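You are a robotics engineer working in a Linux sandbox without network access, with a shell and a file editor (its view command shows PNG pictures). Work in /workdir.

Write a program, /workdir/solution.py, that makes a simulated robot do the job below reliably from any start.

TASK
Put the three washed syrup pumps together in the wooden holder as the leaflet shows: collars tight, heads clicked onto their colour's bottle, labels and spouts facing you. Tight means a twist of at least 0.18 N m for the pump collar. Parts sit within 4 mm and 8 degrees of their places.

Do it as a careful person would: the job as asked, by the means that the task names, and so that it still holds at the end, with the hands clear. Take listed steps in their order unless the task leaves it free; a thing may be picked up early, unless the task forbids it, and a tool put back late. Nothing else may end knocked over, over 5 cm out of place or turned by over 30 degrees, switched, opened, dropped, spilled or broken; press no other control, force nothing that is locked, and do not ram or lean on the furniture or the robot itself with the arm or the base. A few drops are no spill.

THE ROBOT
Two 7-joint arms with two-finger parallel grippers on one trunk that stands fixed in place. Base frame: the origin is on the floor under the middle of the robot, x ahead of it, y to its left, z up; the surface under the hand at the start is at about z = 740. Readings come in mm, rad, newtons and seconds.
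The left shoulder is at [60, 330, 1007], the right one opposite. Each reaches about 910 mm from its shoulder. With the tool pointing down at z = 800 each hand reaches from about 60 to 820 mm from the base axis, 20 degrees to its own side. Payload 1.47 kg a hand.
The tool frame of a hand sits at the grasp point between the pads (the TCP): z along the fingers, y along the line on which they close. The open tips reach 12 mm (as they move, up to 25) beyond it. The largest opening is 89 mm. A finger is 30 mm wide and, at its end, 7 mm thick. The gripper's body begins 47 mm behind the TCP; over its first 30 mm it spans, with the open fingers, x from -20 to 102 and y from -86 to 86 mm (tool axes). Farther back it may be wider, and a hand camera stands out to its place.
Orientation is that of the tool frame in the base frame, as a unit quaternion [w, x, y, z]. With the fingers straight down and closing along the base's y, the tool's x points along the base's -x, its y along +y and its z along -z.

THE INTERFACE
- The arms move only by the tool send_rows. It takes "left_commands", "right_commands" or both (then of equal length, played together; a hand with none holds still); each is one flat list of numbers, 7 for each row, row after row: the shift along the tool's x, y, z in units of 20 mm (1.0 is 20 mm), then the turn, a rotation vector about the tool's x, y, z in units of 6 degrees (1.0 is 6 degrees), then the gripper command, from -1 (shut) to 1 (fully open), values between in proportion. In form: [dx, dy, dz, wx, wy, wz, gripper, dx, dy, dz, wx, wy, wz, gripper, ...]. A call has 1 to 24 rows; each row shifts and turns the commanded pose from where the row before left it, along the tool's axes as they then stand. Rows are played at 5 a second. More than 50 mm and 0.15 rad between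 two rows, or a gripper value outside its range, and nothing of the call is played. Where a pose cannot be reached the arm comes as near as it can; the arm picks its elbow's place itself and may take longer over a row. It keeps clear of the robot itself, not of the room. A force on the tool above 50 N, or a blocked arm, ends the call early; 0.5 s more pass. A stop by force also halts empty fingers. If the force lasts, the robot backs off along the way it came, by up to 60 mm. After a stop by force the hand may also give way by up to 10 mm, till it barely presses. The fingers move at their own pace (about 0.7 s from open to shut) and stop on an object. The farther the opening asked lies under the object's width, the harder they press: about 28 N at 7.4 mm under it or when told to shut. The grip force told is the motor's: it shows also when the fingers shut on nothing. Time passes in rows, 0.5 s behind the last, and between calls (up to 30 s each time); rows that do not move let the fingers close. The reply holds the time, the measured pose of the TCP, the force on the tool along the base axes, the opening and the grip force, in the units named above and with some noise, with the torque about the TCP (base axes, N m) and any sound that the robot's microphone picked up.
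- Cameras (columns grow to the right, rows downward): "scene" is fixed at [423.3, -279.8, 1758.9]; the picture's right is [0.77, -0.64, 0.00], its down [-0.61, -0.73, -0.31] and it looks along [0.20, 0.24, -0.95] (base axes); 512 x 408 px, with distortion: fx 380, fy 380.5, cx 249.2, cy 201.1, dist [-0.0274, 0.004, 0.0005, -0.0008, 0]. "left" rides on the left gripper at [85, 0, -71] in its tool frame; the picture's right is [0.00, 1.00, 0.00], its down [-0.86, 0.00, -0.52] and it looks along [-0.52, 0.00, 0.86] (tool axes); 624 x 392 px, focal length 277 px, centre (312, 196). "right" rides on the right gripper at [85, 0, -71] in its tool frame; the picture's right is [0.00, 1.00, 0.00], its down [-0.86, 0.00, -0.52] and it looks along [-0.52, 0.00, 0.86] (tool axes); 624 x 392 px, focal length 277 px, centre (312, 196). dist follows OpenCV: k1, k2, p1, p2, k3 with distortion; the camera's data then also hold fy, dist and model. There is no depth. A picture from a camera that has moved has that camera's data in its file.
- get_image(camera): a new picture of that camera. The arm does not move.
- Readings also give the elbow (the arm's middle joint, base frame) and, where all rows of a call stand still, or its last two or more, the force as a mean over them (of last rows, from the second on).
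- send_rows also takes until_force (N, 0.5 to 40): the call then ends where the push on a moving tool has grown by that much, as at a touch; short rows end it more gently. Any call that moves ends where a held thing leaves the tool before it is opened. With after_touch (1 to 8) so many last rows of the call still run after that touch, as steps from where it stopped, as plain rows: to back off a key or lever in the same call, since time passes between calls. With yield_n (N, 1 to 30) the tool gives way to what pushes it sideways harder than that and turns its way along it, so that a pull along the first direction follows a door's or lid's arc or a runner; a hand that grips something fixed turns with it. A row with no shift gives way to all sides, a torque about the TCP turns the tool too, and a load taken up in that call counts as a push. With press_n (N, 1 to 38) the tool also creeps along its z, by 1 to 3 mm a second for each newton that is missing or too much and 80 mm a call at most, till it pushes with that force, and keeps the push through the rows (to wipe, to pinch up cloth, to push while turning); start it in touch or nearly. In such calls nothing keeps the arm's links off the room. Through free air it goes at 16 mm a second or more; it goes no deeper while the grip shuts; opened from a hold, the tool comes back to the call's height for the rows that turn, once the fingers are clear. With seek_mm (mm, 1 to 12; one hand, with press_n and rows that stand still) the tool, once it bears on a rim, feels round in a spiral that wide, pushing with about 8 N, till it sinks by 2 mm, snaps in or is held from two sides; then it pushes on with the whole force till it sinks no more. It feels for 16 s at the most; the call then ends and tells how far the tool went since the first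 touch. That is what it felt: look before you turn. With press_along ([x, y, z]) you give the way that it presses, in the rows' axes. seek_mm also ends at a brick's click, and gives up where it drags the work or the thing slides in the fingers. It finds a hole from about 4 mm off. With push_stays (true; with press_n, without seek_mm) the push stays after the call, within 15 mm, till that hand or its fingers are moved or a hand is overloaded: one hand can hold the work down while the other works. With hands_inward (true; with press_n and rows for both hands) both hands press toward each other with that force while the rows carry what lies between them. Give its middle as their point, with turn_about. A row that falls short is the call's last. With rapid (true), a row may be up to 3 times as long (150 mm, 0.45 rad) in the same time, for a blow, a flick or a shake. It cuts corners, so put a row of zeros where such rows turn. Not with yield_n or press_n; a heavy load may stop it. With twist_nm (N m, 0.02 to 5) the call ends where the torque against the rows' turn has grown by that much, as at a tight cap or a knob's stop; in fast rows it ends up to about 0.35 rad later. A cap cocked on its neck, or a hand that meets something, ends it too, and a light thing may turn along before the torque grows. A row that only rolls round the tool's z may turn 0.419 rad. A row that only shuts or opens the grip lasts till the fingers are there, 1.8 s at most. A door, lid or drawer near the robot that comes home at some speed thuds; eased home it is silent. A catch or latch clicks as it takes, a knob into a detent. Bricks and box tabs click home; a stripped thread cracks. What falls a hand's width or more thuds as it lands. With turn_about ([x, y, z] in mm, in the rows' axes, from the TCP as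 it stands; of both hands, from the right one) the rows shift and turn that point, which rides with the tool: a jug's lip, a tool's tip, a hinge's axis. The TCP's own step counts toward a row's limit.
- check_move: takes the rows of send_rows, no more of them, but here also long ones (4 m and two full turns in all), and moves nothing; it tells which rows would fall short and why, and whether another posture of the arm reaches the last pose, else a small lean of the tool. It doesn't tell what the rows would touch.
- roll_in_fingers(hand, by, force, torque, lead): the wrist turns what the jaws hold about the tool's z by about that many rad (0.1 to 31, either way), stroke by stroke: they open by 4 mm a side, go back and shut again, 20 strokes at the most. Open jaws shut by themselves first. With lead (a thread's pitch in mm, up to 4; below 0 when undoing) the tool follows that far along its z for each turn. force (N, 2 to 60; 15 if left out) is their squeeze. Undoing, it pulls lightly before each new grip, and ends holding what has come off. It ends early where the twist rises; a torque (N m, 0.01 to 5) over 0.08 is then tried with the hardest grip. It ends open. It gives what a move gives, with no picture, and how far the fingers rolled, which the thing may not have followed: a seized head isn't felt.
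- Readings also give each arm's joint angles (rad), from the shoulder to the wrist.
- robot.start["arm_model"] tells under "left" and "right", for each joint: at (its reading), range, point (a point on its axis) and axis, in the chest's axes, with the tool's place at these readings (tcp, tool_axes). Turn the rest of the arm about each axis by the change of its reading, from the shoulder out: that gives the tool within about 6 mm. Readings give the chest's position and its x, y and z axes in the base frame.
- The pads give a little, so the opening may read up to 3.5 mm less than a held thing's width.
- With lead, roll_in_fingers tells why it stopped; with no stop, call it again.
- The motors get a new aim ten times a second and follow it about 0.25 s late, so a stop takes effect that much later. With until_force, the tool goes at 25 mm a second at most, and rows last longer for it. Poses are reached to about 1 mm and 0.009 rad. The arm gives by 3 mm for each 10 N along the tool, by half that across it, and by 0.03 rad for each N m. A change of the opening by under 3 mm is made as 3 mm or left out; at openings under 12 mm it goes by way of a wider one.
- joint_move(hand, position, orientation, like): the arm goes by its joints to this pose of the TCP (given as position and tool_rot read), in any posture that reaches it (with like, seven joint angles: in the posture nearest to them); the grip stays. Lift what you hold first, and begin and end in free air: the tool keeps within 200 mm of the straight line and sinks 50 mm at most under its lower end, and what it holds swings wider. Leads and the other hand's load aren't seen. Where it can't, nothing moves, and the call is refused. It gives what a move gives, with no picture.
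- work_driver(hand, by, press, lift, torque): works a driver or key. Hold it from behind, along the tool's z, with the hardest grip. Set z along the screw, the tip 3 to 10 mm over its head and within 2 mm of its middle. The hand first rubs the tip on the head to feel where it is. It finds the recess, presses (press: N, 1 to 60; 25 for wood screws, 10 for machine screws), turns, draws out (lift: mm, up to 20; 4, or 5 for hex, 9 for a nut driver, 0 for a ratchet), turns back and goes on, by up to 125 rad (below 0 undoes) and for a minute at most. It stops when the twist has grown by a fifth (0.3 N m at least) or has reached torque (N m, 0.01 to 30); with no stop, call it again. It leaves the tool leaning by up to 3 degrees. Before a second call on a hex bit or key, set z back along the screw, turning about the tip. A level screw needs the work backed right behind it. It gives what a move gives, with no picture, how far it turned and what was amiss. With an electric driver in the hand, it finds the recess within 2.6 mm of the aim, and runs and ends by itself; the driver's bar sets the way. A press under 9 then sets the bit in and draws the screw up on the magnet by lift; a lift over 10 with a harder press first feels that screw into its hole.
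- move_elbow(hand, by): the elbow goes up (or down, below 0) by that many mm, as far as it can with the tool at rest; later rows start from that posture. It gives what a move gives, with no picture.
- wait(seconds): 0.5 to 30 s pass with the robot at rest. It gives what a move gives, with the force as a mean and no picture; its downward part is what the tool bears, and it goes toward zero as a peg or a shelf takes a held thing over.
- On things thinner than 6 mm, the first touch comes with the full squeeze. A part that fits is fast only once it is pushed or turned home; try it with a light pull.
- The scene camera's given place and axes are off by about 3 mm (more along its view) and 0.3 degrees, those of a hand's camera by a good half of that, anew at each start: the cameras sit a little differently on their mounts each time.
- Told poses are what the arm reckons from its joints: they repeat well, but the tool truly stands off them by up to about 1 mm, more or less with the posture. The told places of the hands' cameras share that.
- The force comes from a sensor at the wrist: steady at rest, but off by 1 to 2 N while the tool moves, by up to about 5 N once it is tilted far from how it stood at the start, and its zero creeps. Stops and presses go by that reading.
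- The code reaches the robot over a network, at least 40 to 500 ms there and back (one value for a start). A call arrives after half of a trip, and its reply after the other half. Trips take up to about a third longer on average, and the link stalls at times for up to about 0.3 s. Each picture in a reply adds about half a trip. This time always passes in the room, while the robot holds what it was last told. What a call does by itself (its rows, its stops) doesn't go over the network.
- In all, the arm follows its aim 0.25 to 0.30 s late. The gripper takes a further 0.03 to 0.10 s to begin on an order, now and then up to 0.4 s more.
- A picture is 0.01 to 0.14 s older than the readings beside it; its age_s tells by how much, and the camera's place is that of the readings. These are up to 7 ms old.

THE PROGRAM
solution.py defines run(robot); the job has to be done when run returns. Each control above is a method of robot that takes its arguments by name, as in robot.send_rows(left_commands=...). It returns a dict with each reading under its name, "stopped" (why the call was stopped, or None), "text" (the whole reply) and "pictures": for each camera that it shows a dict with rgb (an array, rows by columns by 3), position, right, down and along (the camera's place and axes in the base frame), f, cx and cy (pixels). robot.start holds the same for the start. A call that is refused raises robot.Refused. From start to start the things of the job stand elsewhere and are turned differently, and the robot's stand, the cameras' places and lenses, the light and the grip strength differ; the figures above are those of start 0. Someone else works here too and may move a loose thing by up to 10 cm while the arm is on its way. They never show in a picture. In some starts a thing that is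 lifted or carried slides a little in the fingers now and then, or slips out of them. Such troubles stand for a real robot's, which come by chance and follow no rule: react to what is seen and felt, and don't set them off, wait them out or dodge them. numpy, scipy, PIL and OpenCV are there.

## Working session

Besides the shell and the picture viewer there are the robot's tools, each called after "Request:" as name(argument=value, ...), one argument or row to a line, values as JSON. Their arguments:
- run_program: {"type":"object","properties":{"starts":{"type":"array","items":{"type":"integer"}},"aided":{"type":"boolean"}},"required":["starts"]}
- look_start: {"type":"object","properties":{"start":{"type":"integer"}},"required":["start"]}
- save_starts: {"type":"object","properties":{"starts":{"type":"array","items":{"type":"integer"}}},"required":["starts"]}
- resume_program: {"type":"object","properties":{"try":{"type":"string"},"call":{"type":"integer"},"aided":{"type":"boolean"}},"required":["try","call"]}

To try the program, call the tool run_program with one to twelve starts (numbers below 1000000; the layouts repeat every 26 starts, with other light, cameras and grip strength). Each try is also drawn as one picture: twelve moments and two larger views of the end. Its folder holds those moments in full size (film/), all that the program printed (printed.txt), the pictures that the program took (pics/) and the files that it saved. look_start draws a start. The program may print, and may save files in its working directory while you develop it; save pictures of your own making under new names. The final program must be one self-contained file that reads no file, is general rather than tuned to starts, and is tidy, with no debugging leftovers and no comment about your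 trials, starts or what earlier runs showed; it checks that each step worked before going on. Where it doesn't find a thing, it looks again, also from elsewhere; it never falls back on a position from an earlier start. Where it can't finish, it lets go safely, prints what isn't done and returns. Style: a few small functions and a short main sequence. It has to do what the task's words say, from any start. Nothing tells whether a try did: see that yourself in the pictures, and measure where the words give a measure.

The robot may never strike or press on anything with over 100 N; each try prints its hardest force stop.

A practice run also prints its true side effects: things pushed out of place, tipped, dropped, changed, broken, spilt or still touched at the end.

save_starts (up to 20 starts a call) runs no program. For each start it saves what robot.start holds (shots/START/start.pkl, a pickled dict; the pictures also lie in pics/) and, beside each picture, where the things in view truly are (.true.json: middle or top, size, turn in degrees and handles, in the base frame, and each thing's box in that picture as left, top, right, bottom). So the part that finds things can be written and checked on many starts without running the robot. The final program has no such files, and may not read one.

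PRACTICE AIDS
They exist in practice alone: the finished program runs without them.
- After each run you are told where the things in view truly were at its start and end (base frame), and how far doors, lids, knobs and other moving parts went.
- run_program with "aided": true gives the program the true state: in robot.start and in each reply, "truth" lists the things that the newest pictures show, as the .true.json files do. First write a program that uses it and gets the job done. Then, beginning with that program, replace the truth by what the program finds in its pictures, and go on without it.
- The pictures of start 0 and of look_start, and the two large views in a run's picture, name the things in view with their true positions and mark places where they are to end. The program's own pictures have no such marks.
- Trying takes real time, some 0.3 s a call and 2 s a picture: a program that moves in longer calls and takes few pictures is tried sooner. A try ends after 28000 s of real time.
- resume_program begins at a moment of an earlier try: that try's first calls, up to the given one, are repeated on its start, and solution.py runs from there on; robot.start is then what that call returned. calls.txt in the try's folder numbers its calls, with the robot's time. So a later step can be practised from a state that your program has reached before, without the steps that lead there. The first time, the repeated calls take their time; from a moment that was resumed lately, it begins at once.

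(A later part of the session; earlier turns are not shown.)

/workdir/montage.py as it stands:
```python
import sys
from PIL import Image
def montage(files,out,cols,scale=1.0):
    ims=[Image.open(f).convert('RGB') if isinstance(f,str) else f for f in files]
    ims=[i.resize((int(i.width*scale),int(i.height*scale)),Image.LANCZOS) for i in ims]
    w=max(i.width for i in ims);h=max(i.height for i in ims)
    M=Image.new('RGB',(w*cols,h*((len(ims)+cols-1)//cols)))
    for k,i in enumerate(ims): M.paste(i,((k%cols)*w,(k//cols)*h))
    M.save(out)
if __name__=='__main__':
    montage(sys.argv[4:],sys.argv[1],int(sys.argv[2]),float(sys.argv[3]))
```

```bash
cd /workdir; python3 - <<'E'
import pickle,numpy as np
# leaflet corners in start 0 from the scene and right cameras
def ray(c,u,v):
    d=np.array(c['right'])*(u-c['cx'])/c['f']+np.array(c['down'])*(v-c['cy'])/c['f']+np.array(c['along']);return np.array(c['position']),d
st=pickle.load(open('shots/0/start.pkl','rb'))
c=st['pictures']['scene']
for uv,z in [((261,113),780),((371,236),780),((444,186),780),((326,10),1050),((475,140),1050),((326,10),1000),((475,140),1000)]:
    o,d=ray(c,*uv);print(uv,o+d*(z-o[2])/d[2])
E
```

```text
(261, 113) [824.2438004  148.04932205 780.        ]
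(371, 236) [ 809.04673954 -316.69583826  780.        ]
(444, 186) [1062.8290651  -345.99657808  780.        ]
(326, 10) [1007.25268425  141.22564037 1050.        ]
(475, 140) [1012.5677682  -301.13244617 1050.        ]
(326, 10) [1048.43992393  170.92134078 1000.        ]
(475, 140) [1054.12989037 -302.6370622  1000.        ]
```

Request:
run_program(
  starts=[0],
)

```text
start 0: the program ran to its end; ended at 17 s after 14 calls; force stops 0; side effects: none; picture: runs/004_start0/film.png
truly, at the start (base frame, mm): vanilla pump bottle middle [654.0, -138.0, 803.0], turned 105.0 degrees; pump barrel middle [668.0, -249.0, 816.0], turned -54.0 degrees; pump piston middle [438.0, -284.0, 776.0], turned -96.0 degrees; cherry pump bottle middle [629.0, 150.0, 803.0], turned -42.0 degrees; pump barrel middle [698.0, -290.0, 816.0], turned -54.0 degrees; pump piston middle [432.0, -334.0, 776.0], turned -96.0 degrees; mint pump bottle middle [689.0, 259.0, 803.0], turned -112.0 degrees; pump barrel middle [727.0, -330.0, 816.0], turned -54.0 degrees; pump piston middle [427.0, -384.0, 776.0], turned -96.0 degrees; pump collar middle [689.0, 44.0, 753.0], turned 91.0 degrees; yellow pump head middle [706.0, -42.0, 752.0], turned -115.0 degrees; pump collar middle [464.0, -106.0, 753.0], turned 165.0 degrees; red pump head middle [510.0, 346.0, 752.0], turned -153.0 degrees; pump collar middle [620.0, 302.0, 753.0], turned -83.0 degrees; green pump head middle [749.0, 104.0, 752.0], turned 159.0 degrees; peg board middle [530.0, 180.0, 756.0], turned -90.0 degrees
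truly, at the end (base frame, mm): vanilla pump bottle middle [654.0, -138.0, 803.0], turned 105.0 degrees; pump barrel middle [668.0, -249.0, 816.0], turned -54.0 degrees; pump piston middle [438.0, -284.0, 776.0], turned -96.0 degrees; cherry pump bottle middle [629.0, 150.0, 803.0], turned -42.0 degrees; pump barrel middle [698.0, -290.0, 816.0], turned -54.0 degrees; pump piston middle [432.0, -334.0, 776.0], turned -96.0 degrees; mint pump bottle middle [689.0, 259.0, 803.0], turned -112.0 degrees; pump barrel middle [727.0, -330.0, 816.0], turned -54.0 degrees; pump piston middle [427.0, -384.0, 776.0], turned -96.0 degrees; pump collar middle [689.0, 44.0, 753.0], turned 91.0 degrees; yellow pump head middle [706.0, -42.0, 752.0], turned -115.0 degrees; red pump head middle [510.0, 346.0, 752.0], turned -153.0 degrees; pump collar middle [620.0, 302.0, 753.0], turned -83.0 degrees; green pump head middle [749.0, 104.0, 752.0], turned 159.0 degrees; leaflet middle [919.0, -100.0, 973.0], turned -90.0 degrees; peg board middle [530.0, 180.0, 756.0], turned -90.0 degrees
s allow a turn about the tool's z of: [0.349, -0.349]
chest position: [-0.1, -0.1, 1006.8]
chest axes: [[1.0, 0.0, 0.0], [0.0, 1.0, 0.0], [0.0, 0.0, 1.0]]
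[]
clock: 12.0
left_position: [440.9, 286.4, 996.7]
left_tool_rot: [0.001, 0.0, 1.0, 0.0]
left_wrist_force: [0.0, 0.2, 0.1]
left_torque: [-0.03, 0.0, 0.0]
left_opening: 88.8
left_gripper_force: 0.0
left_joint angles: [0.956, -0.431, -0.731, 2.26, -0.3, 1.223, -2.765]
left_elbow: [38.0, 421.1, 1290.0]
right_position: [781.4, -148.0, 939.1]
right_tool_rot: [0.298, -0.003, 0.955, 0.003]
right_wrist_force: [-0.2, -0.3, -0.4]
right_torque: [0.03, -0.06, 0.03]
right_opening: 88.8
right_gripper_force: 0.1
right_joint angles: [0.208, 0.621, 0.073, 1.492, -0.407, 0.469, -2.583]
right_elbow: [267.9, -282.0, 1215.1]
right joints allow a turn about the tool's z of: [6.283, -0.698]
chest position: [-0.1, -0.1, 1006.8]
chest axes: [[1.0, 0.0, 0.0], [0.0, 1.0, 0.0], [0.0, 0.0, 1.0]]
[]
clock: 14.8
left_position: [441.0, 286.2, 996.7]
left_tool_rot: [0.001, 0.0, 1.0, 0.0]
left_wrist_force: [0.0, 0.1, 0.0]
left_torque: [-0.02, 0.0, 0.0]
left_opening: 88.8
left_gripper_force: 0.2
left_joint angles: [0.956, -0.431, -0.73, 2.26, -0.3, 1.223, -2.765]
left_elbow: [39.1, 420.9, 1289.9]
right_position: [780.2, -51.5, 939.7]
right_tool_rot: [0.301, 0.001, 0.953, -0.002]
right_wrist_force: [-0.2, -0.2, -0.4]
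right_torque: [0.03, -0.06, 0.02]
right_opening: 88.8
right_gripper_force: 0.1
right_joint angles: [0.382, 0.74, 0.038, 1.279, -0.468, 0.599, -2.417]
right_elbow: [279.1, -239.9, 1188.0]
right joints allow a turn about the tool's z of: [6.109, -0.698]
chest position: [-0.1, -0.1, 1006.8]
chest axes: [[1.0, 0.0, 0.0], [0.0, 1.0, 0.0], [0.0, 0.0, 1.0]]
[]
clock: 16.8
left_position: [440.8, 286.4, 996.7]
left_tool_rot: [0.001, 0.0, 1.0, 0.0]
left_wrist_force: [0.0, 0.1, -0.1]
left_torque: [-0.01, 0.01, 0.0]
left_opening: 88.8
left_gripper_force: 0.1
left_joint angles: [0.956, -0.431, -0.73, 2.26, -0.3, 1.223, -2.765]
left_elbow: [38.0, 421.1, 1290.0]
right_position: [780.1, 49.4, 939.4]
right_tool_rot: [0.301, 0.001, 0.954, -0.002]
right_wrist_force: [-0.2, 0.0, -0.5]
right_torque: [0.0, -0.06, 0.01]
right_opening: 88.8
right_gripper_force: 0.0
right_joint angles: [0.534, 1.004, 0.04, 0.817, -0.466, 0.836, -2.365]
right_elbow: [296.0, -188.1, 1120.0]
right joints allow a turn about the tool's z of: [5.76, -0.698]
chest position: [-0.1, -0.1, 1006.8]
chest axes: [[1.0, 0.0001, 0.0], [-0.0001, 1.0, 0.0], [0.0, 0.0, 1.0]]
[]
taken
```

```bash
cd /workdir; ls -R runs/004_start0 | head -60; head -50 runs/004_start0/printed.txt; cat runs/004_start0/calls.txt; python3 - <<'E'
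from PIL import Image
import glob
from montage import montage
fs=sorted(glob.glob('runs/004_start0/pics/*right.png'))
print(fs)
montage([Image.open(f).rotate(180) for f in fs[-6:]],'v/a.png',2,1.5)
E
```

```text
runs/004_start0:
calls.txt
film
film.png
pics
printed.txt
solution.py

runs/004_start0/film:
00_0s.png
01_0s.png
02_6s.png
03_6s.png
04_6s.png
05_12s.png
06_12s.png
07_17s.png
08_17s.png
09_17s.png
10_17s.png
11_17s.png

runs/004_start0/pics:
000_left.json
000_left.png
000_right.json
000_right.png
000_scene.json
000_scene.png
002_right.json
002_right.png
004_right.json
004_right.png
007_right.json
007_right.png
009_right.json
009_right.png
012_right.json
012_right.png
014_right.json
014_right.png
016_right.json
016_right.png
/workdir/runs/004_start0 ['Refused', 'start']
clock: 1.9
left_position: [441.0, 286.5, 996.7]
left_tool_rot: [0.001, 0.0, 1.0, 0.0]
left_wrist_force: [0.0, 0.0, 0.0]
left_torque: [0.0, 0.0, 0.0]
left_opening: 88.8
left_gripper_force: 0.1
left_joint angles: [0.956, -0.431, -0.731, 2.26, -0.3, 1.223, -2.765]
left_elbow: [39.0, 420.9, 1290.0]
right_position: [650.0, -90.1, 1049.8]
right_tool_rot: [0.298, 0.002, 0.955, 0.0]
right_wrist_force: [0.0, -0.2, -0.4]
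right_torque: [0.02, -0.04, 0.02]
right_opening: 88.8
right_gripper_force: 0.0
right_joint angles: [0.405, 0.166, 0.04, 1.819, -0.431, 0.642, -2.416]
right_elbow: [151.1, -289.0, 1286.9]
right joints allow a turn about the tool's z of: [5.585, -0.698]
chest position: [-0.1, -0.1, 1006.8]
chest axes: [[1.0, 0.0, 0.0], [0.0, 1.0, 0.0], [0.0, 0.0, 1.0]]
[]
clock: 4.2
left_position: [440.9, 286.4, 996.6]
left_tool_rot: [0.001, 0.0, 1.0, 0.0]
left_wrist_force: [-0.1, 0.0, -0.1]
left_torque: [-0.01, -0.01, -0.01]
left_opening: 88.8
left_gripper_force: 0.1
left_joint angles: [0.956, -0.431, -0.731, 2.262, -0.3, 1.223, -2.765]
left_elbow: [39.0, 420.9, 1290.0]
right_position: [779.8, -149.7, 1020.6]
right_tool_rot: [0.303, -0.003, 0.953, 0.001]
right_wrist_force: [-0.2, -0.2, -0.7]
right_torque: [0.02, -0.06, 0.04]
right_opening: 88.8
right_gripper_force: 0.0
right_joint angles: [0.237, 0.534, 0.051, 1.401, -0.305, 0.628, -2.679]
right_elbow: [247.9, -281.9, 1233.1]
right joints allow a turn about the tool's z of: [6.283, -0.524]
chest position: [-0.1, -0.1, 1006.8]
chest axes: [[1.0, 0.0, 0.0], [0.0, 1.0, 0.0], [0.0, 0.0, 1.0]]
[]
clock: 6.1
left_position: [440.9, 286.5, 996.7]
left_tool_rot: [0.001, 0.0, 1.0, 0.0]
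left_wrist_force: [-0.1, 0.2, -0.2]
left_torque: [-0.03, 0.0, 0.0]
left_opening: 88.8
left_gripper_force: 0.1
1 1.9 s send_rows
2 2.3 s get_image
3 4.2 s send_rows
4 4.5 s get_image
5 6.1 s send_rows
6 6.5 s get_image
7 8.6 s send_rows
8 8.9 s get_image
9 12.0 s send_rows
10 12.3 s get_image
11 14.8 s send_rows
12 15.1 s get_image
13 16.8 s send_rows
14 17.1 s get_image
['runs/004_start0/pics/000_right.png', 'runs/004_start0/pics/002_right.png', 'runs/004_start0/pics/004_right.png', 'runs/004_start0/pics/007_right.png', 'runs/004_start0/pics/009_right.png', 'runs/004_start0/pics/012_right.png', 'runs/004_start0/pics/014_right.png', 'runs/004_start0/pics/016_right.png']
```

View /workdir/v/a.png

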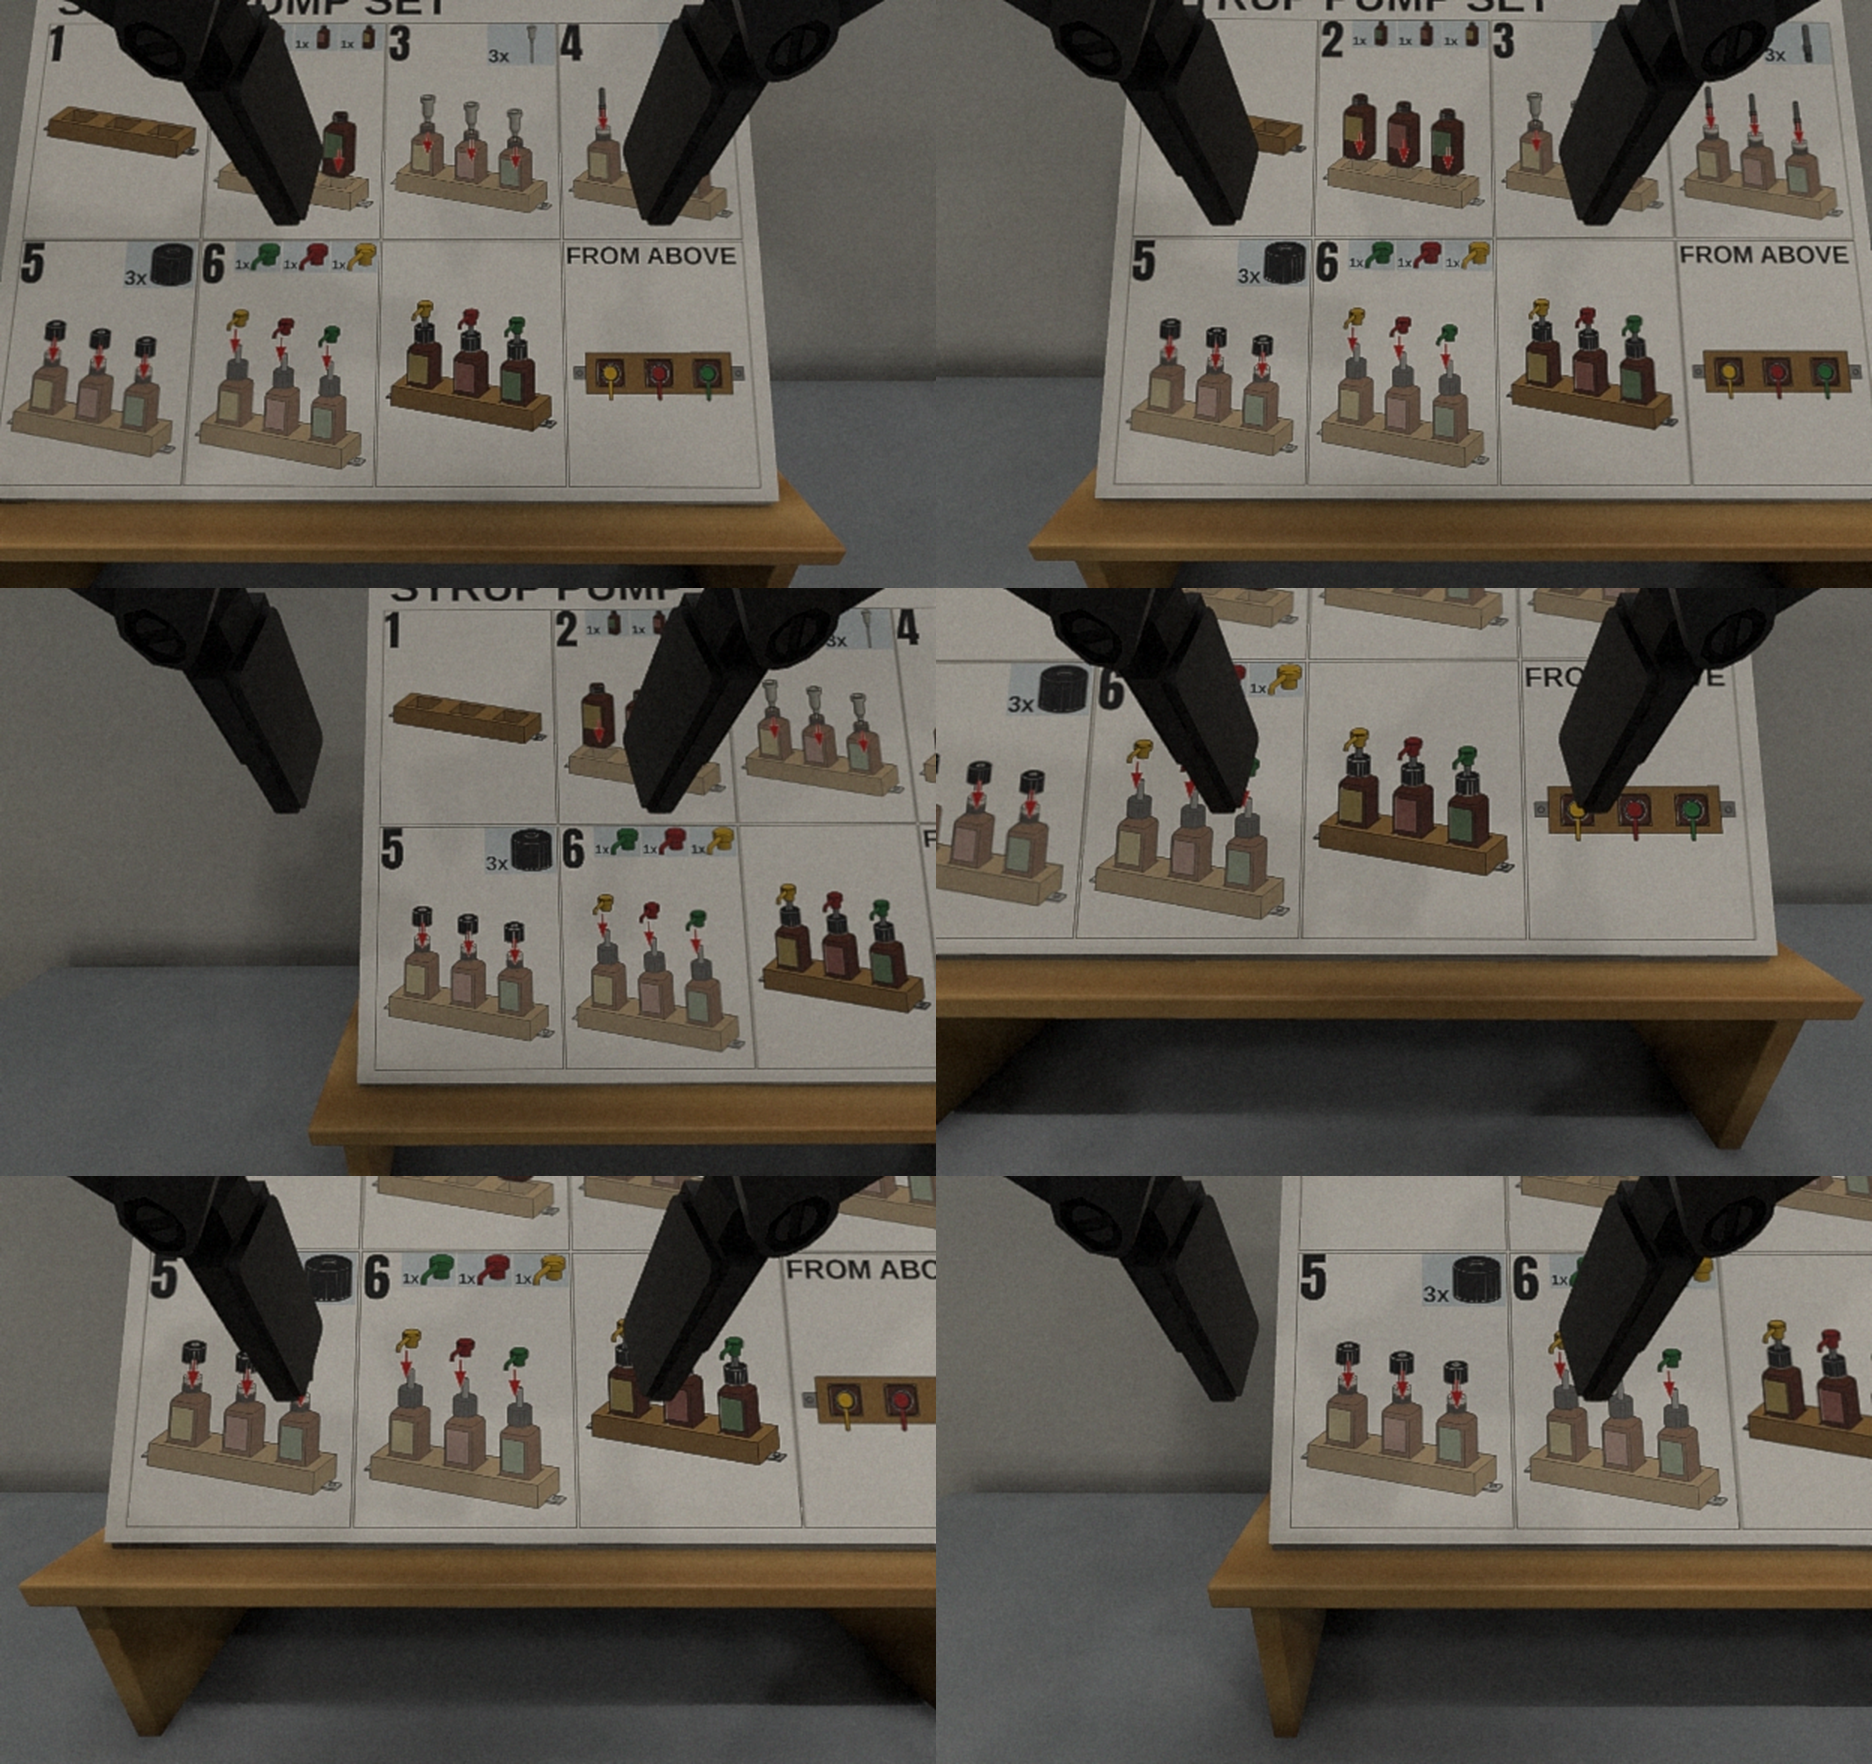

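```bash
cd /workdir; cat > geo.py <<'E'
import numpy as np,cv2,pickle,json
def project(c,P):
    P=np.asarray(P,float)-np.array(c['position'])
    z=P@np.array(c['along']);x=P@np.array(c['right'])/z;y=P@np.array(c['down'])/z
    if c.get('dist') is not None:
        k1,k2,p1,p2,k3=c['dist'];r=x*x+y*y;g=1+k1*r+k2*r*r+k3*r**3
        x,y=x*g+2*p1*x*y+p2*(r+2*x*x),y*g+p1*(r+2*y*y)+2*p2*x*y
    return np.stack([c['cx']+c['f']*x,c['cy']+c.get('fy',c['f'])*y],-1)
def warp(c,P):
    uv=project(c,P).astype(np.float32)-0.5
    return cv2.remap(np.ascontiguousarray(c['rgb']),uv[...,0],uv[...,1],cv2.INTER_CUBIC)
def top(c,z,x0,x1,y0,y1,res=1):
    X,Y=np.meshgrid(np.arange(x1,x0,-res),np.arange(y1,y0,-res),indexing='ij')
    return warp(c,np.stack([X,Y,np.full_like(X,z)],-1))
def load(path):
    from PIL import Image
    c=json.load(open(path[:-4]+'.json'));c['rgb']=np.array(Image.open(path).convert('RGB'));return c
E
python3 - <<'E'
from geo import *
from PIL import Image,ImageDraw
from montage import montage
ims=[]
for s in range(26):
    c=load(f'shots/{s}/pics/000_scene.png')
    im=Image.fromarray(top(c,760,280,1150,-680,500,2));ImageDraw.Draw(im).text((5,5),str(s),fill=(255,255,0));ims.append(im)
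montage(ims[:9],'v/a.png',3);montage(ims[9:18],'v/b.png',3);montage(ims[18:],'v/c.png',3)
E
```

```text
(no output)
```

View /workdir/v/b.png

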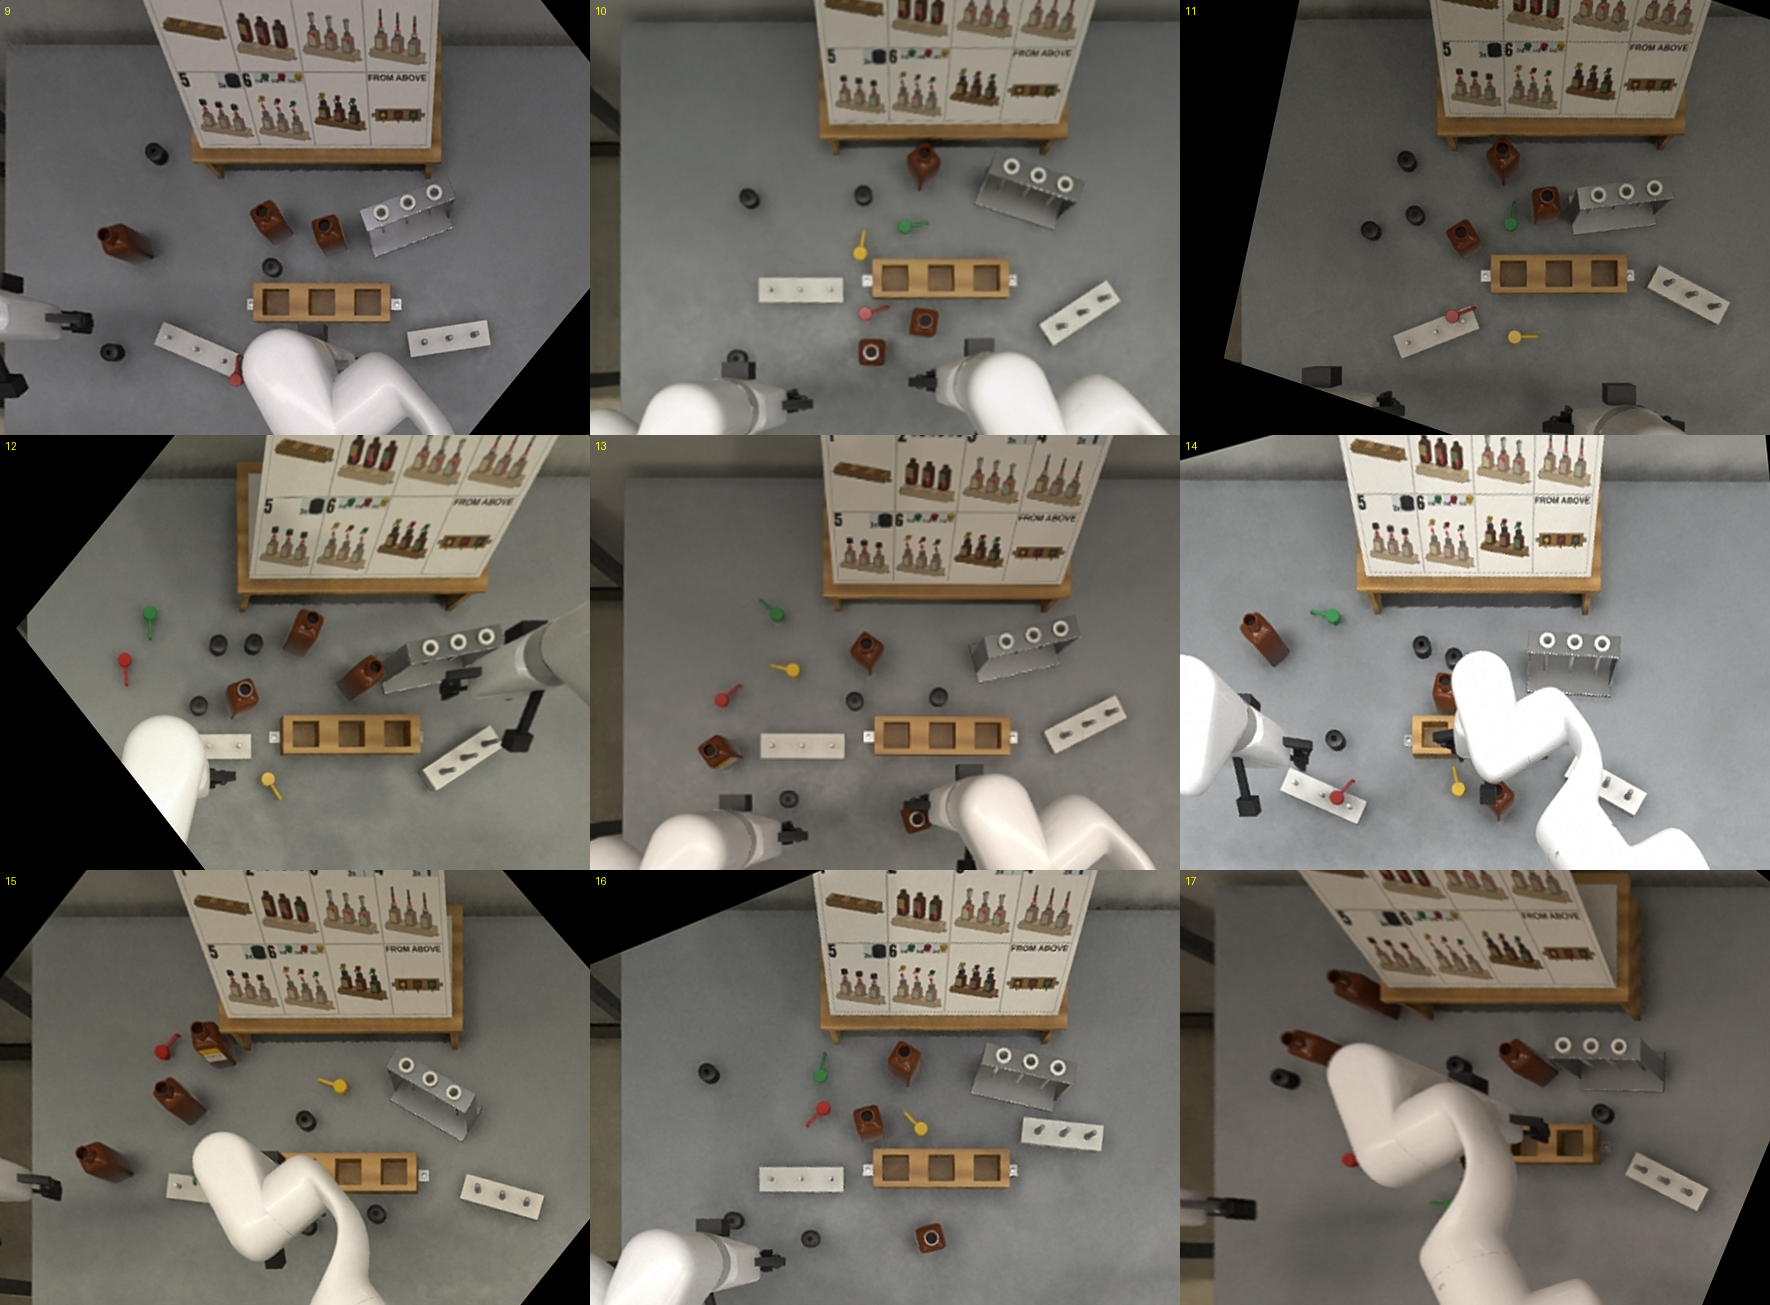

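View /workdir/v/c.png

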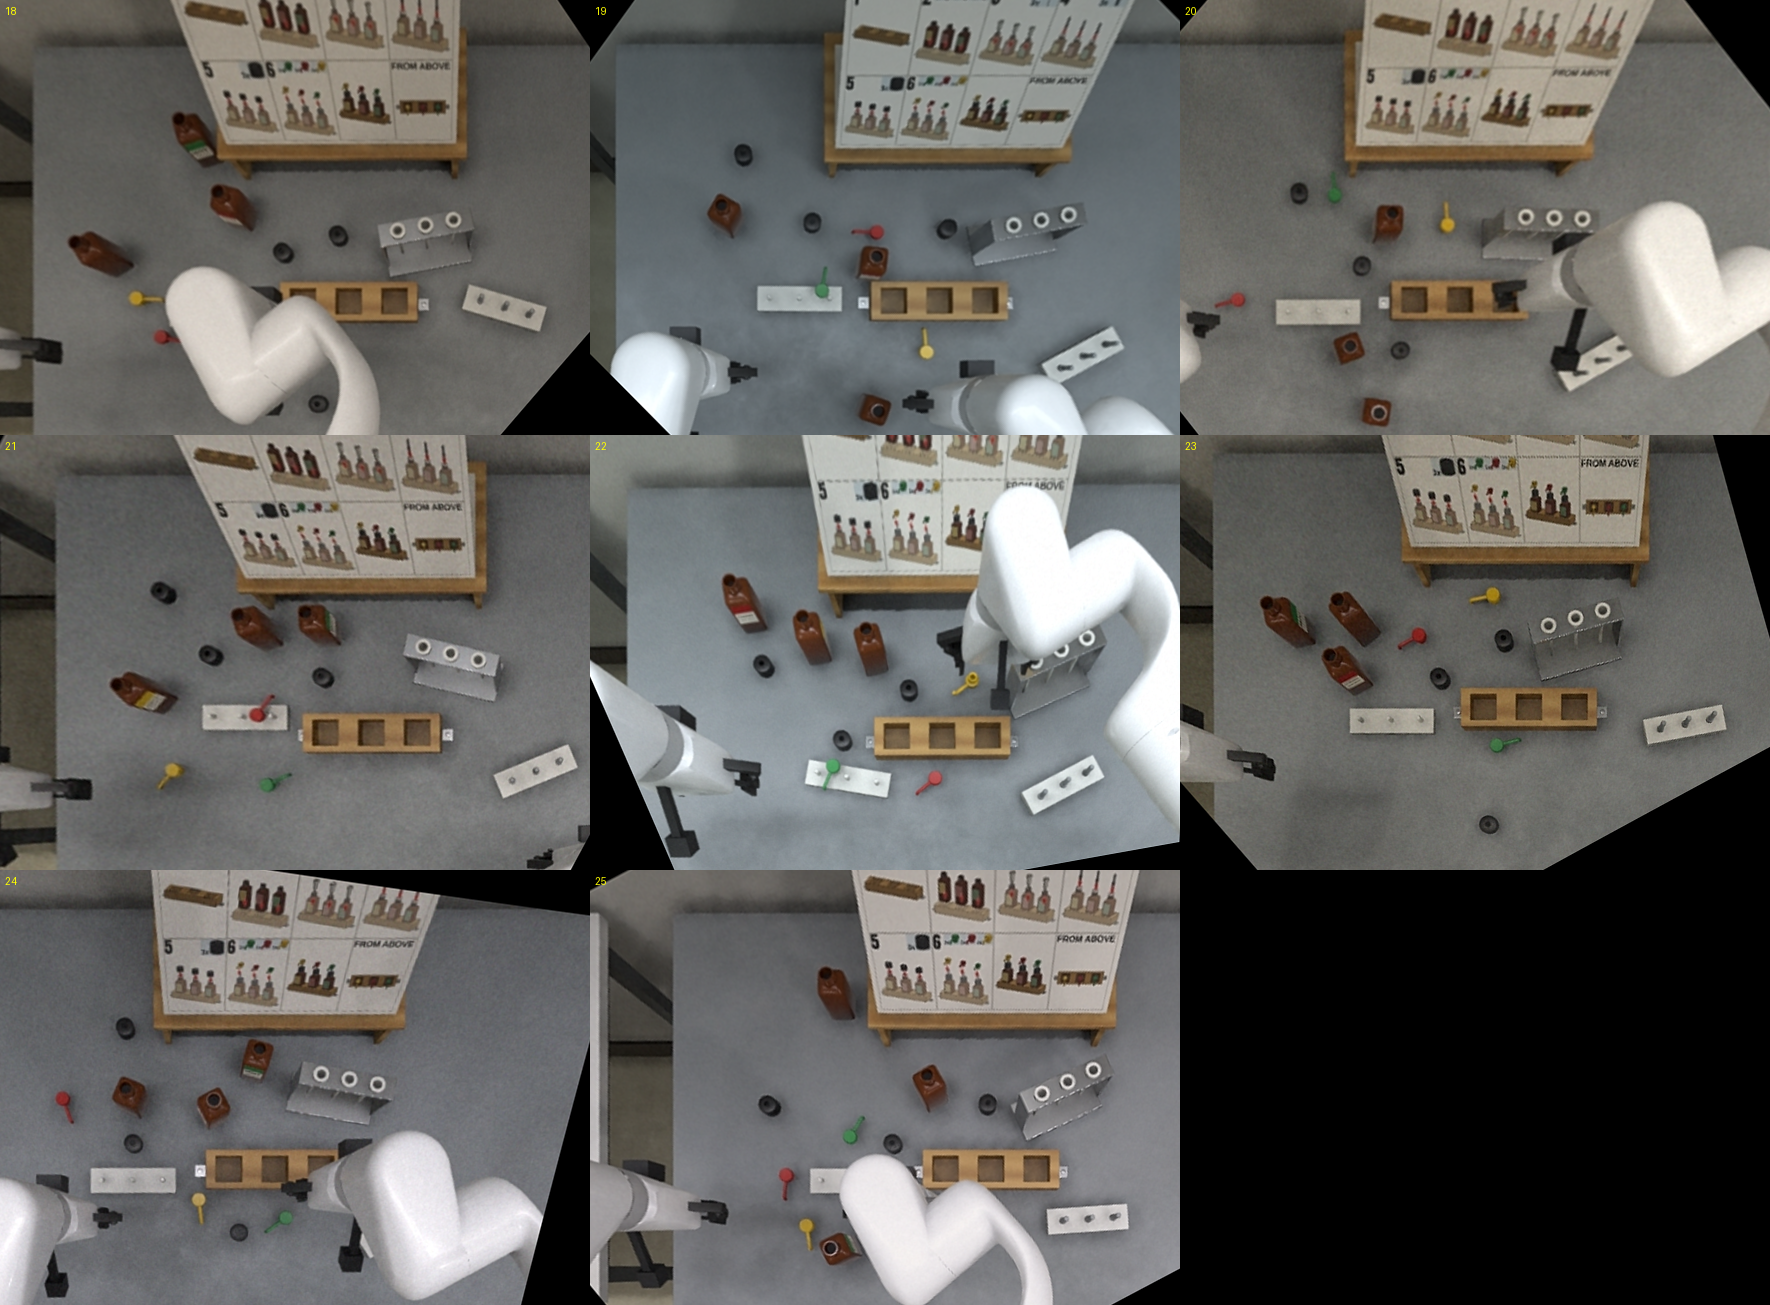

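```bash
cd /workdir; python3 - <<'E'
import json
seen=set()
for s in range(26):
    T={}
    for c in ('scene','left','right'):
        d=json.load(open(f'shots/{s}/pics/000_{c}.true.json'))
        for t in d['things']:
            T[(t['name'],tuple(t['centre']))]=t
    for t in T.values():
        k=(t['name'],tuple(t['size']),t['tilt'],tuple(t['foot_top_z']),tuple(k for k in t if k!='box'))
        if k not in seen or t['tilt']!=0 or ('head' in t['name'] and t['foot_top_z'][0]!=740):
            print(s,t)
        seen.add(k)
E
```

```text
0 {'name': 'vanilla pump bottle', 'centre': [654.0, -138.0, 803.0], 'size': [50.0, 50.0, 126.0], 'yaw': 105.0, 'tilt': 0, 'foot_top_z': [740.0, 866.0], 'box': [256, 214, 300, 293]}
0 {'name': 'pump barrel', 'centre': [668.0, -249.0, 816.0], 'size': [27.0, 27.0, 125.0], 'yaw': -54.0, 'tilt': 0, 'foot_top_z': [754.0, 879.0]}
0 {'name': 'pump piston', 'centre': [438.0, -284.0, 776.0], 'size': [13.0, 13.0, 64.0], 'yaw': -96.0, 'tilt': 0, 'foot_top_z': [744.0, 808.0], 'box': [126, 91, 157, 109]}
0 {'name': 'cherry pump bottle', 'centre': [629.0, 150.0, 803.0], 'size': [50.0, 50.0, 126.0], 'yaw': -42.0, 'tilt': 0, 'foot_top_z': [740.0, 866.0], 'box': [438, 199, 513, 280]}
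0 {'name': 'mint pump bottle', 'centre': [689.0, 259.0, 803.0], 'size': [50.0, 50.0, 126.0], 'yaw': -112.0, 'tilt': 0, 'foot_top_z': [740.0, 866.0], 'box': [501, 231, 577, 310]}
0 {'name': 'pump collar', 'centre': [689.0, 44.0, 753.0], 'size': [36.0, 36.0, 27.0], 'yaw': 91.0, 'tilt': 0, 'foot_top_z': [740.0, 767.0], 'box': [377, 234, 401, 260]}
0 {'name': 'yellow pump head', 'centre': [706.0, -42.0, 752.0], 'size': [28.0, 64.0, 24.0], 'yaw': -115.0, 'tilt': 0, 'foot_top_z': [740.0, 764.0], 'box': [326, 240, 348, 271]}
0 {'name': 'red pump head', 'centre': [510.0, 346.0, 752.0], 'size': [28.0, 64.0, 24.0], 'yaw': -153.0, 'tilt': 0, 'foot_top_z': [740.0, 764.0], 'box': [597, 145, 624, 167]}
0 {'name': 'green pump head', 'centre': [749.0, 104.0, 752.0], 'size': [28.0, 64.0, 24.0], 'yaw': 159.0, 'tilt': 0, 'foot_top_z': [740.0, 764.0], 'box': [401, 261, 414, 279]}
0 {'name': 'peg board', 'centre': [530.0, 180.0, 756.0], 'size': [170.0, 50.0, 32.0], 'yaw': -90.0, 'tilt': 0, 'foot_top_z': [740.0, 772.0], 'box': [434, 142, 568, 178]}
3 {'name': 'drying stand', 'centre': [682.0, -364.0, 805.0], 'size': [170.0, 80.0, 130.0], 'yaw': -118.0, 'tilt': 0, 'foot_top_z': [740.0, 870.0], 'box': [77, 180, 271, 332]}
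6 {'name': 'piston holder', 'centre': [486.0, -275.0, 752.0], 'size': [160.0, 50.0, 24.0], 'yaw': -91.0, 'tilt': 0, 'foot_top_z': [740.0, 764.0], 'box': [71, 117, 225, 165]}
9 {'name': 'red pump head', 'centre': [416.0, 21.0, 754.0], 'size': [28.0, 64.0, 24.0], 'yaw': 85.0, 'tilt': 5, 'foot_top_z': [739.0, 770.0], 'box': [479, 79, 515, 134]}
11 {'name': 'red pump head', 'centre': [523.0, -55.0, 764.0], 'size': [28.0, 64.0, 24.0], 'yaw': 21.0, 'tilt': 0, 'foot_top_z': [752.0, 776.0], 'box': [427, 186, 470, 206]}
14 {'name': 'red pump head', 'centre': [439.0, 173.0, 764.0], 'size': [28.0, 64.0, 24.0], 'yaw': 49.0, 'tilt': 0, 'foot_top_z': [752.0, 776.0], 'box': [559, 86, 624, 135]}
15 {'name': 'green pump head', 'centre': [559.0, 103.0, 754.0], 'size': [28.0, 64.0, 24.0], 'yaw': -108.0, 'tilt': 5, 'foot_top_z': [740.0, 769.0], 'box': [473, 177, 507, 215]}
17 {'name': 'yellow pump head', 'centre': [582.0, 46.0, 754.0], 'size': [28.0, 64.0, 24.0], 'yaw': 73.0, 'tilt': 5, 'foot_top_z': [739.0, 769.0], 'box': [595, 103, 624, 153]}
19 {'name': 'green pump head', 'centre': [588.0, 29.0, 764.0], 'size': [28.0, 64.0, 24.0], 'yaw': 80.0, 'tilt': 0, 'foot_top_z': [752.0, 776.0], 'box': [400, 216, 421, 248]}
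21 {'name': 'red pump head', 'centre': [600.0, -34.0, 764.0], 'size': [28.0, 64.0, 24.0], 'yaw': 55.0, 'tilt': 0, 'foot_top_z': [752.0, 776.0]}
22 {'name': 'yellow pump head', 'centre': [661.0, -247.0, 752.0], 'size': [28.0, 64.0, 24.0], 'yaw': 37.0, 'tilt': 180, 'foot_top_z': [740.0, 764.0], 'box': [312, 161, 358, 195]}
22 {'name': 'green pump head', 'centre': [475.0, 25.0, 764.0], 'size': [28.0, 64.0, 24.0], 'yaw': -114.0, 'tilt': 0, 'foot_top_z': [752.0, 776.0], 'box': [614, 7, 624, 30]}
```

Request:
save_starts(
  starts=[26,48,51,74,100,35,37],
)

```text
shots/26: start.pkl, pics/000_scene.true.json, pics/000_right.true.json, pics/000_left.true.json
shots/48: start.pkl, pics/000_scene.true.json, pics/000_right.true.json, pics/000_left.true.json
shots/51: start.pkl, pics/000_scene.true.json, pics/000_right.true.json, pics/000_left.true.json
shots/74: start.pkl, pics/000_scene.true.json, pics/000_right.true.json, pics/000_left.true.json
shots/100: start.pkl, pics/000_scene.true.json, pics/000_right.true.json, pics/000_left.true.json
shots/35: start.pkl, pics/000_scene.true.json, pics/000_right.true.json, pics/000_left.true.json
shots/37: start.pkl, pics/000_scene.true.json, pics/000_right.true.json, pics/000_left.true.json
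```

```bash
cd /workdir; cat > lib0.py <<'E'
import numpy as np
from scipy.spatial.transform import Rotation as Rot
DOWN=np.diag([-1.,1.,-1.])
def rot(axis,deg): return Rot.from_rotvec(np.radians(deg)*np.array({'x':[1,0,0],'y':[0,1,0],'z':[0,0,1]}[axis],float)).as_matrix()
def ori(az,tilt=0):
    """camera stands toward azimuth az; fingers lean toward az by tilt"""
    return rot('z',az)@rot('y',-tilt)@np.diag([1.,-1,-1])
def q2R(q): return Rot.from_quat([q[1],q[2],q[3],q[0]]).as_matrix()
def R2q(R):
    x,y,z,w=Rot.from_matrix(R).as_quat(); return [float(w),float(x),float(y),float(z)]
class Arm:
    def __init__(s,robot,side):
        s.r=robot;s.side=side;s.last=robot.start;s.grip=1.0
        s.sync()
    def sync(s):
        s.p=np.array(s.last[s.side+'_position'],float);s.R=q2R(s.last[s.side+'_tool_rot'])
    def get(s,k): return s.last[s.side+'_'+k]
    def say(s,tag=''):
        e=np.degrees(Rot.from_matrix(q2R(s.get('tool_rot'))@s.R.T).as_rotvec()).round(2)
        extra=[l for l in s.last['text'].split('\n') if not l.startswith(('left_','right_','chest','clock','left joints','right joints'))]
        print(tag,s.last['clock'],s.get('position'),'err',(np.array(s.get('position'))-s.p).round(1),e,'F',s.get('wrist_force'),'T',s.get('torque'),'open',s.get('opening'),s.get('gripper_force'),s.last['stopped'] or '',*extra)
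    def rows(s,p,R,grip=None,step=40,ang=0.14):
        g=s.grip if grip is None else grip
        rv=Rot.from_matrix(s.R.T@R).as_rotvec()
        if np.hypot(*rv[:2])<1e-6 and np.linalg.norm(p-s.p)<1e-6 and ang==0.14: ang=0.4
        n=max(1,int(np.ceil(max(np.linalg.norm(p-s.p)/step,np.linalg.norm(rv)/ang))))
        out=[];Rk=s.R.copy()
        for k in range(n):
            d=Rk.T@(p-s.p)/n
            out.append([*(d/20),*(rv/n/np.radians(6)),g])
            Rk=Rk@Rot.from_rotvec(rv/n).as_matrix()
        return out
    def go(s,p=None,R=None,grip=None,step=40,ang=0.14,hold=0,**kw):
        p=s.p if p is None else np.array(p,float);R=s.R if R is None else R
        rows=s.rows(p,R,grip,step,ang)
        if grip is not None: s.grip=grip
        rows+=[[0]*6+[s.grip]]*hold
        for i in range(0,len(rows),24):
            s.last=s.r.send_rows(**{s.side+'_commands':[float(v) for r in rows[i:i+24] for v in r]},**kw)
            if s.last['stopped']: break
        if s.last['stopped'] or kw: s.sync()
        else: s.p,s.R=p,R
        return s.last
    def jm(s,p,R,like=None):
        kw={} if like is None else {'like':[float(v) for v in like]}
        s.last=s.r.joint_move(hand=s.side,position=[float(v) for v in p],orientation=R2q(R),**kw)
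        s.p,s.R=np.array(p,float),R
    def open(s,mm): return s.go(grip=float(np.clip(mm/89*2-1,-1,1)))
    def pic(s): return s.r.get_image(camera=s.side)['pictures'][s.side]
E
cat > solution.py <<'E'
import sys,os
sys.path.insert(0,'/workdir')
from lib0 import *
def run(robot):
    a=Arm(robot,'right');l=Arm(robot,'left')
    a.jm([450,-200,1000],ori(0),[0.3,0,0,1.8,0,1.3,0]);a.say('jm');print(a.get('joint angles'))
    a.go(hold=2);a.say('hold')
    for p,R in (([550,-100,900],ori(0)),([550,-100,900],ori(90)),([432,-334,880],ori(90)),([432,-334,880],ori(0)),([432,-334,880],ori(0,30)),([464,-106,810],ori(0,0)),([464,-106,810],ori(60,0))):
        a.go(p,R);a.say('go');print(a.get('joint angles'))
        a.go(hold=2);a.say('  hold')
        a.pic()
    a.go([464,-106,950]);a.go([668,-249,950],ori(0,10));a.go([668,-249,910],ori(0,10));a.say();a.pic()
    a.go([668,-249,950]);a.go([654,-138,900],ori(20,10));a.say();a.pic()
    a.go([654,-138,950]);a.go([500,-250,1000],ori(0,0))
    l.jm([450,250,1000],ori(0),[0.3,0,0,1.8,0,1.3,0]);l.say('jm');print(l.get('joint angles'))
    for p,R in (([500,340,810],ori(0)),([500,340,810],ori(-90,-20)),([500,340,810],ori(90,-20)),([530,180,900],ori(0,0))):
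        l.go(p,R);l.say('go');print(l.get('joint angles'));l.pic()
    robot.get_image(camera='scene')
E
```

```text
(no output)
```

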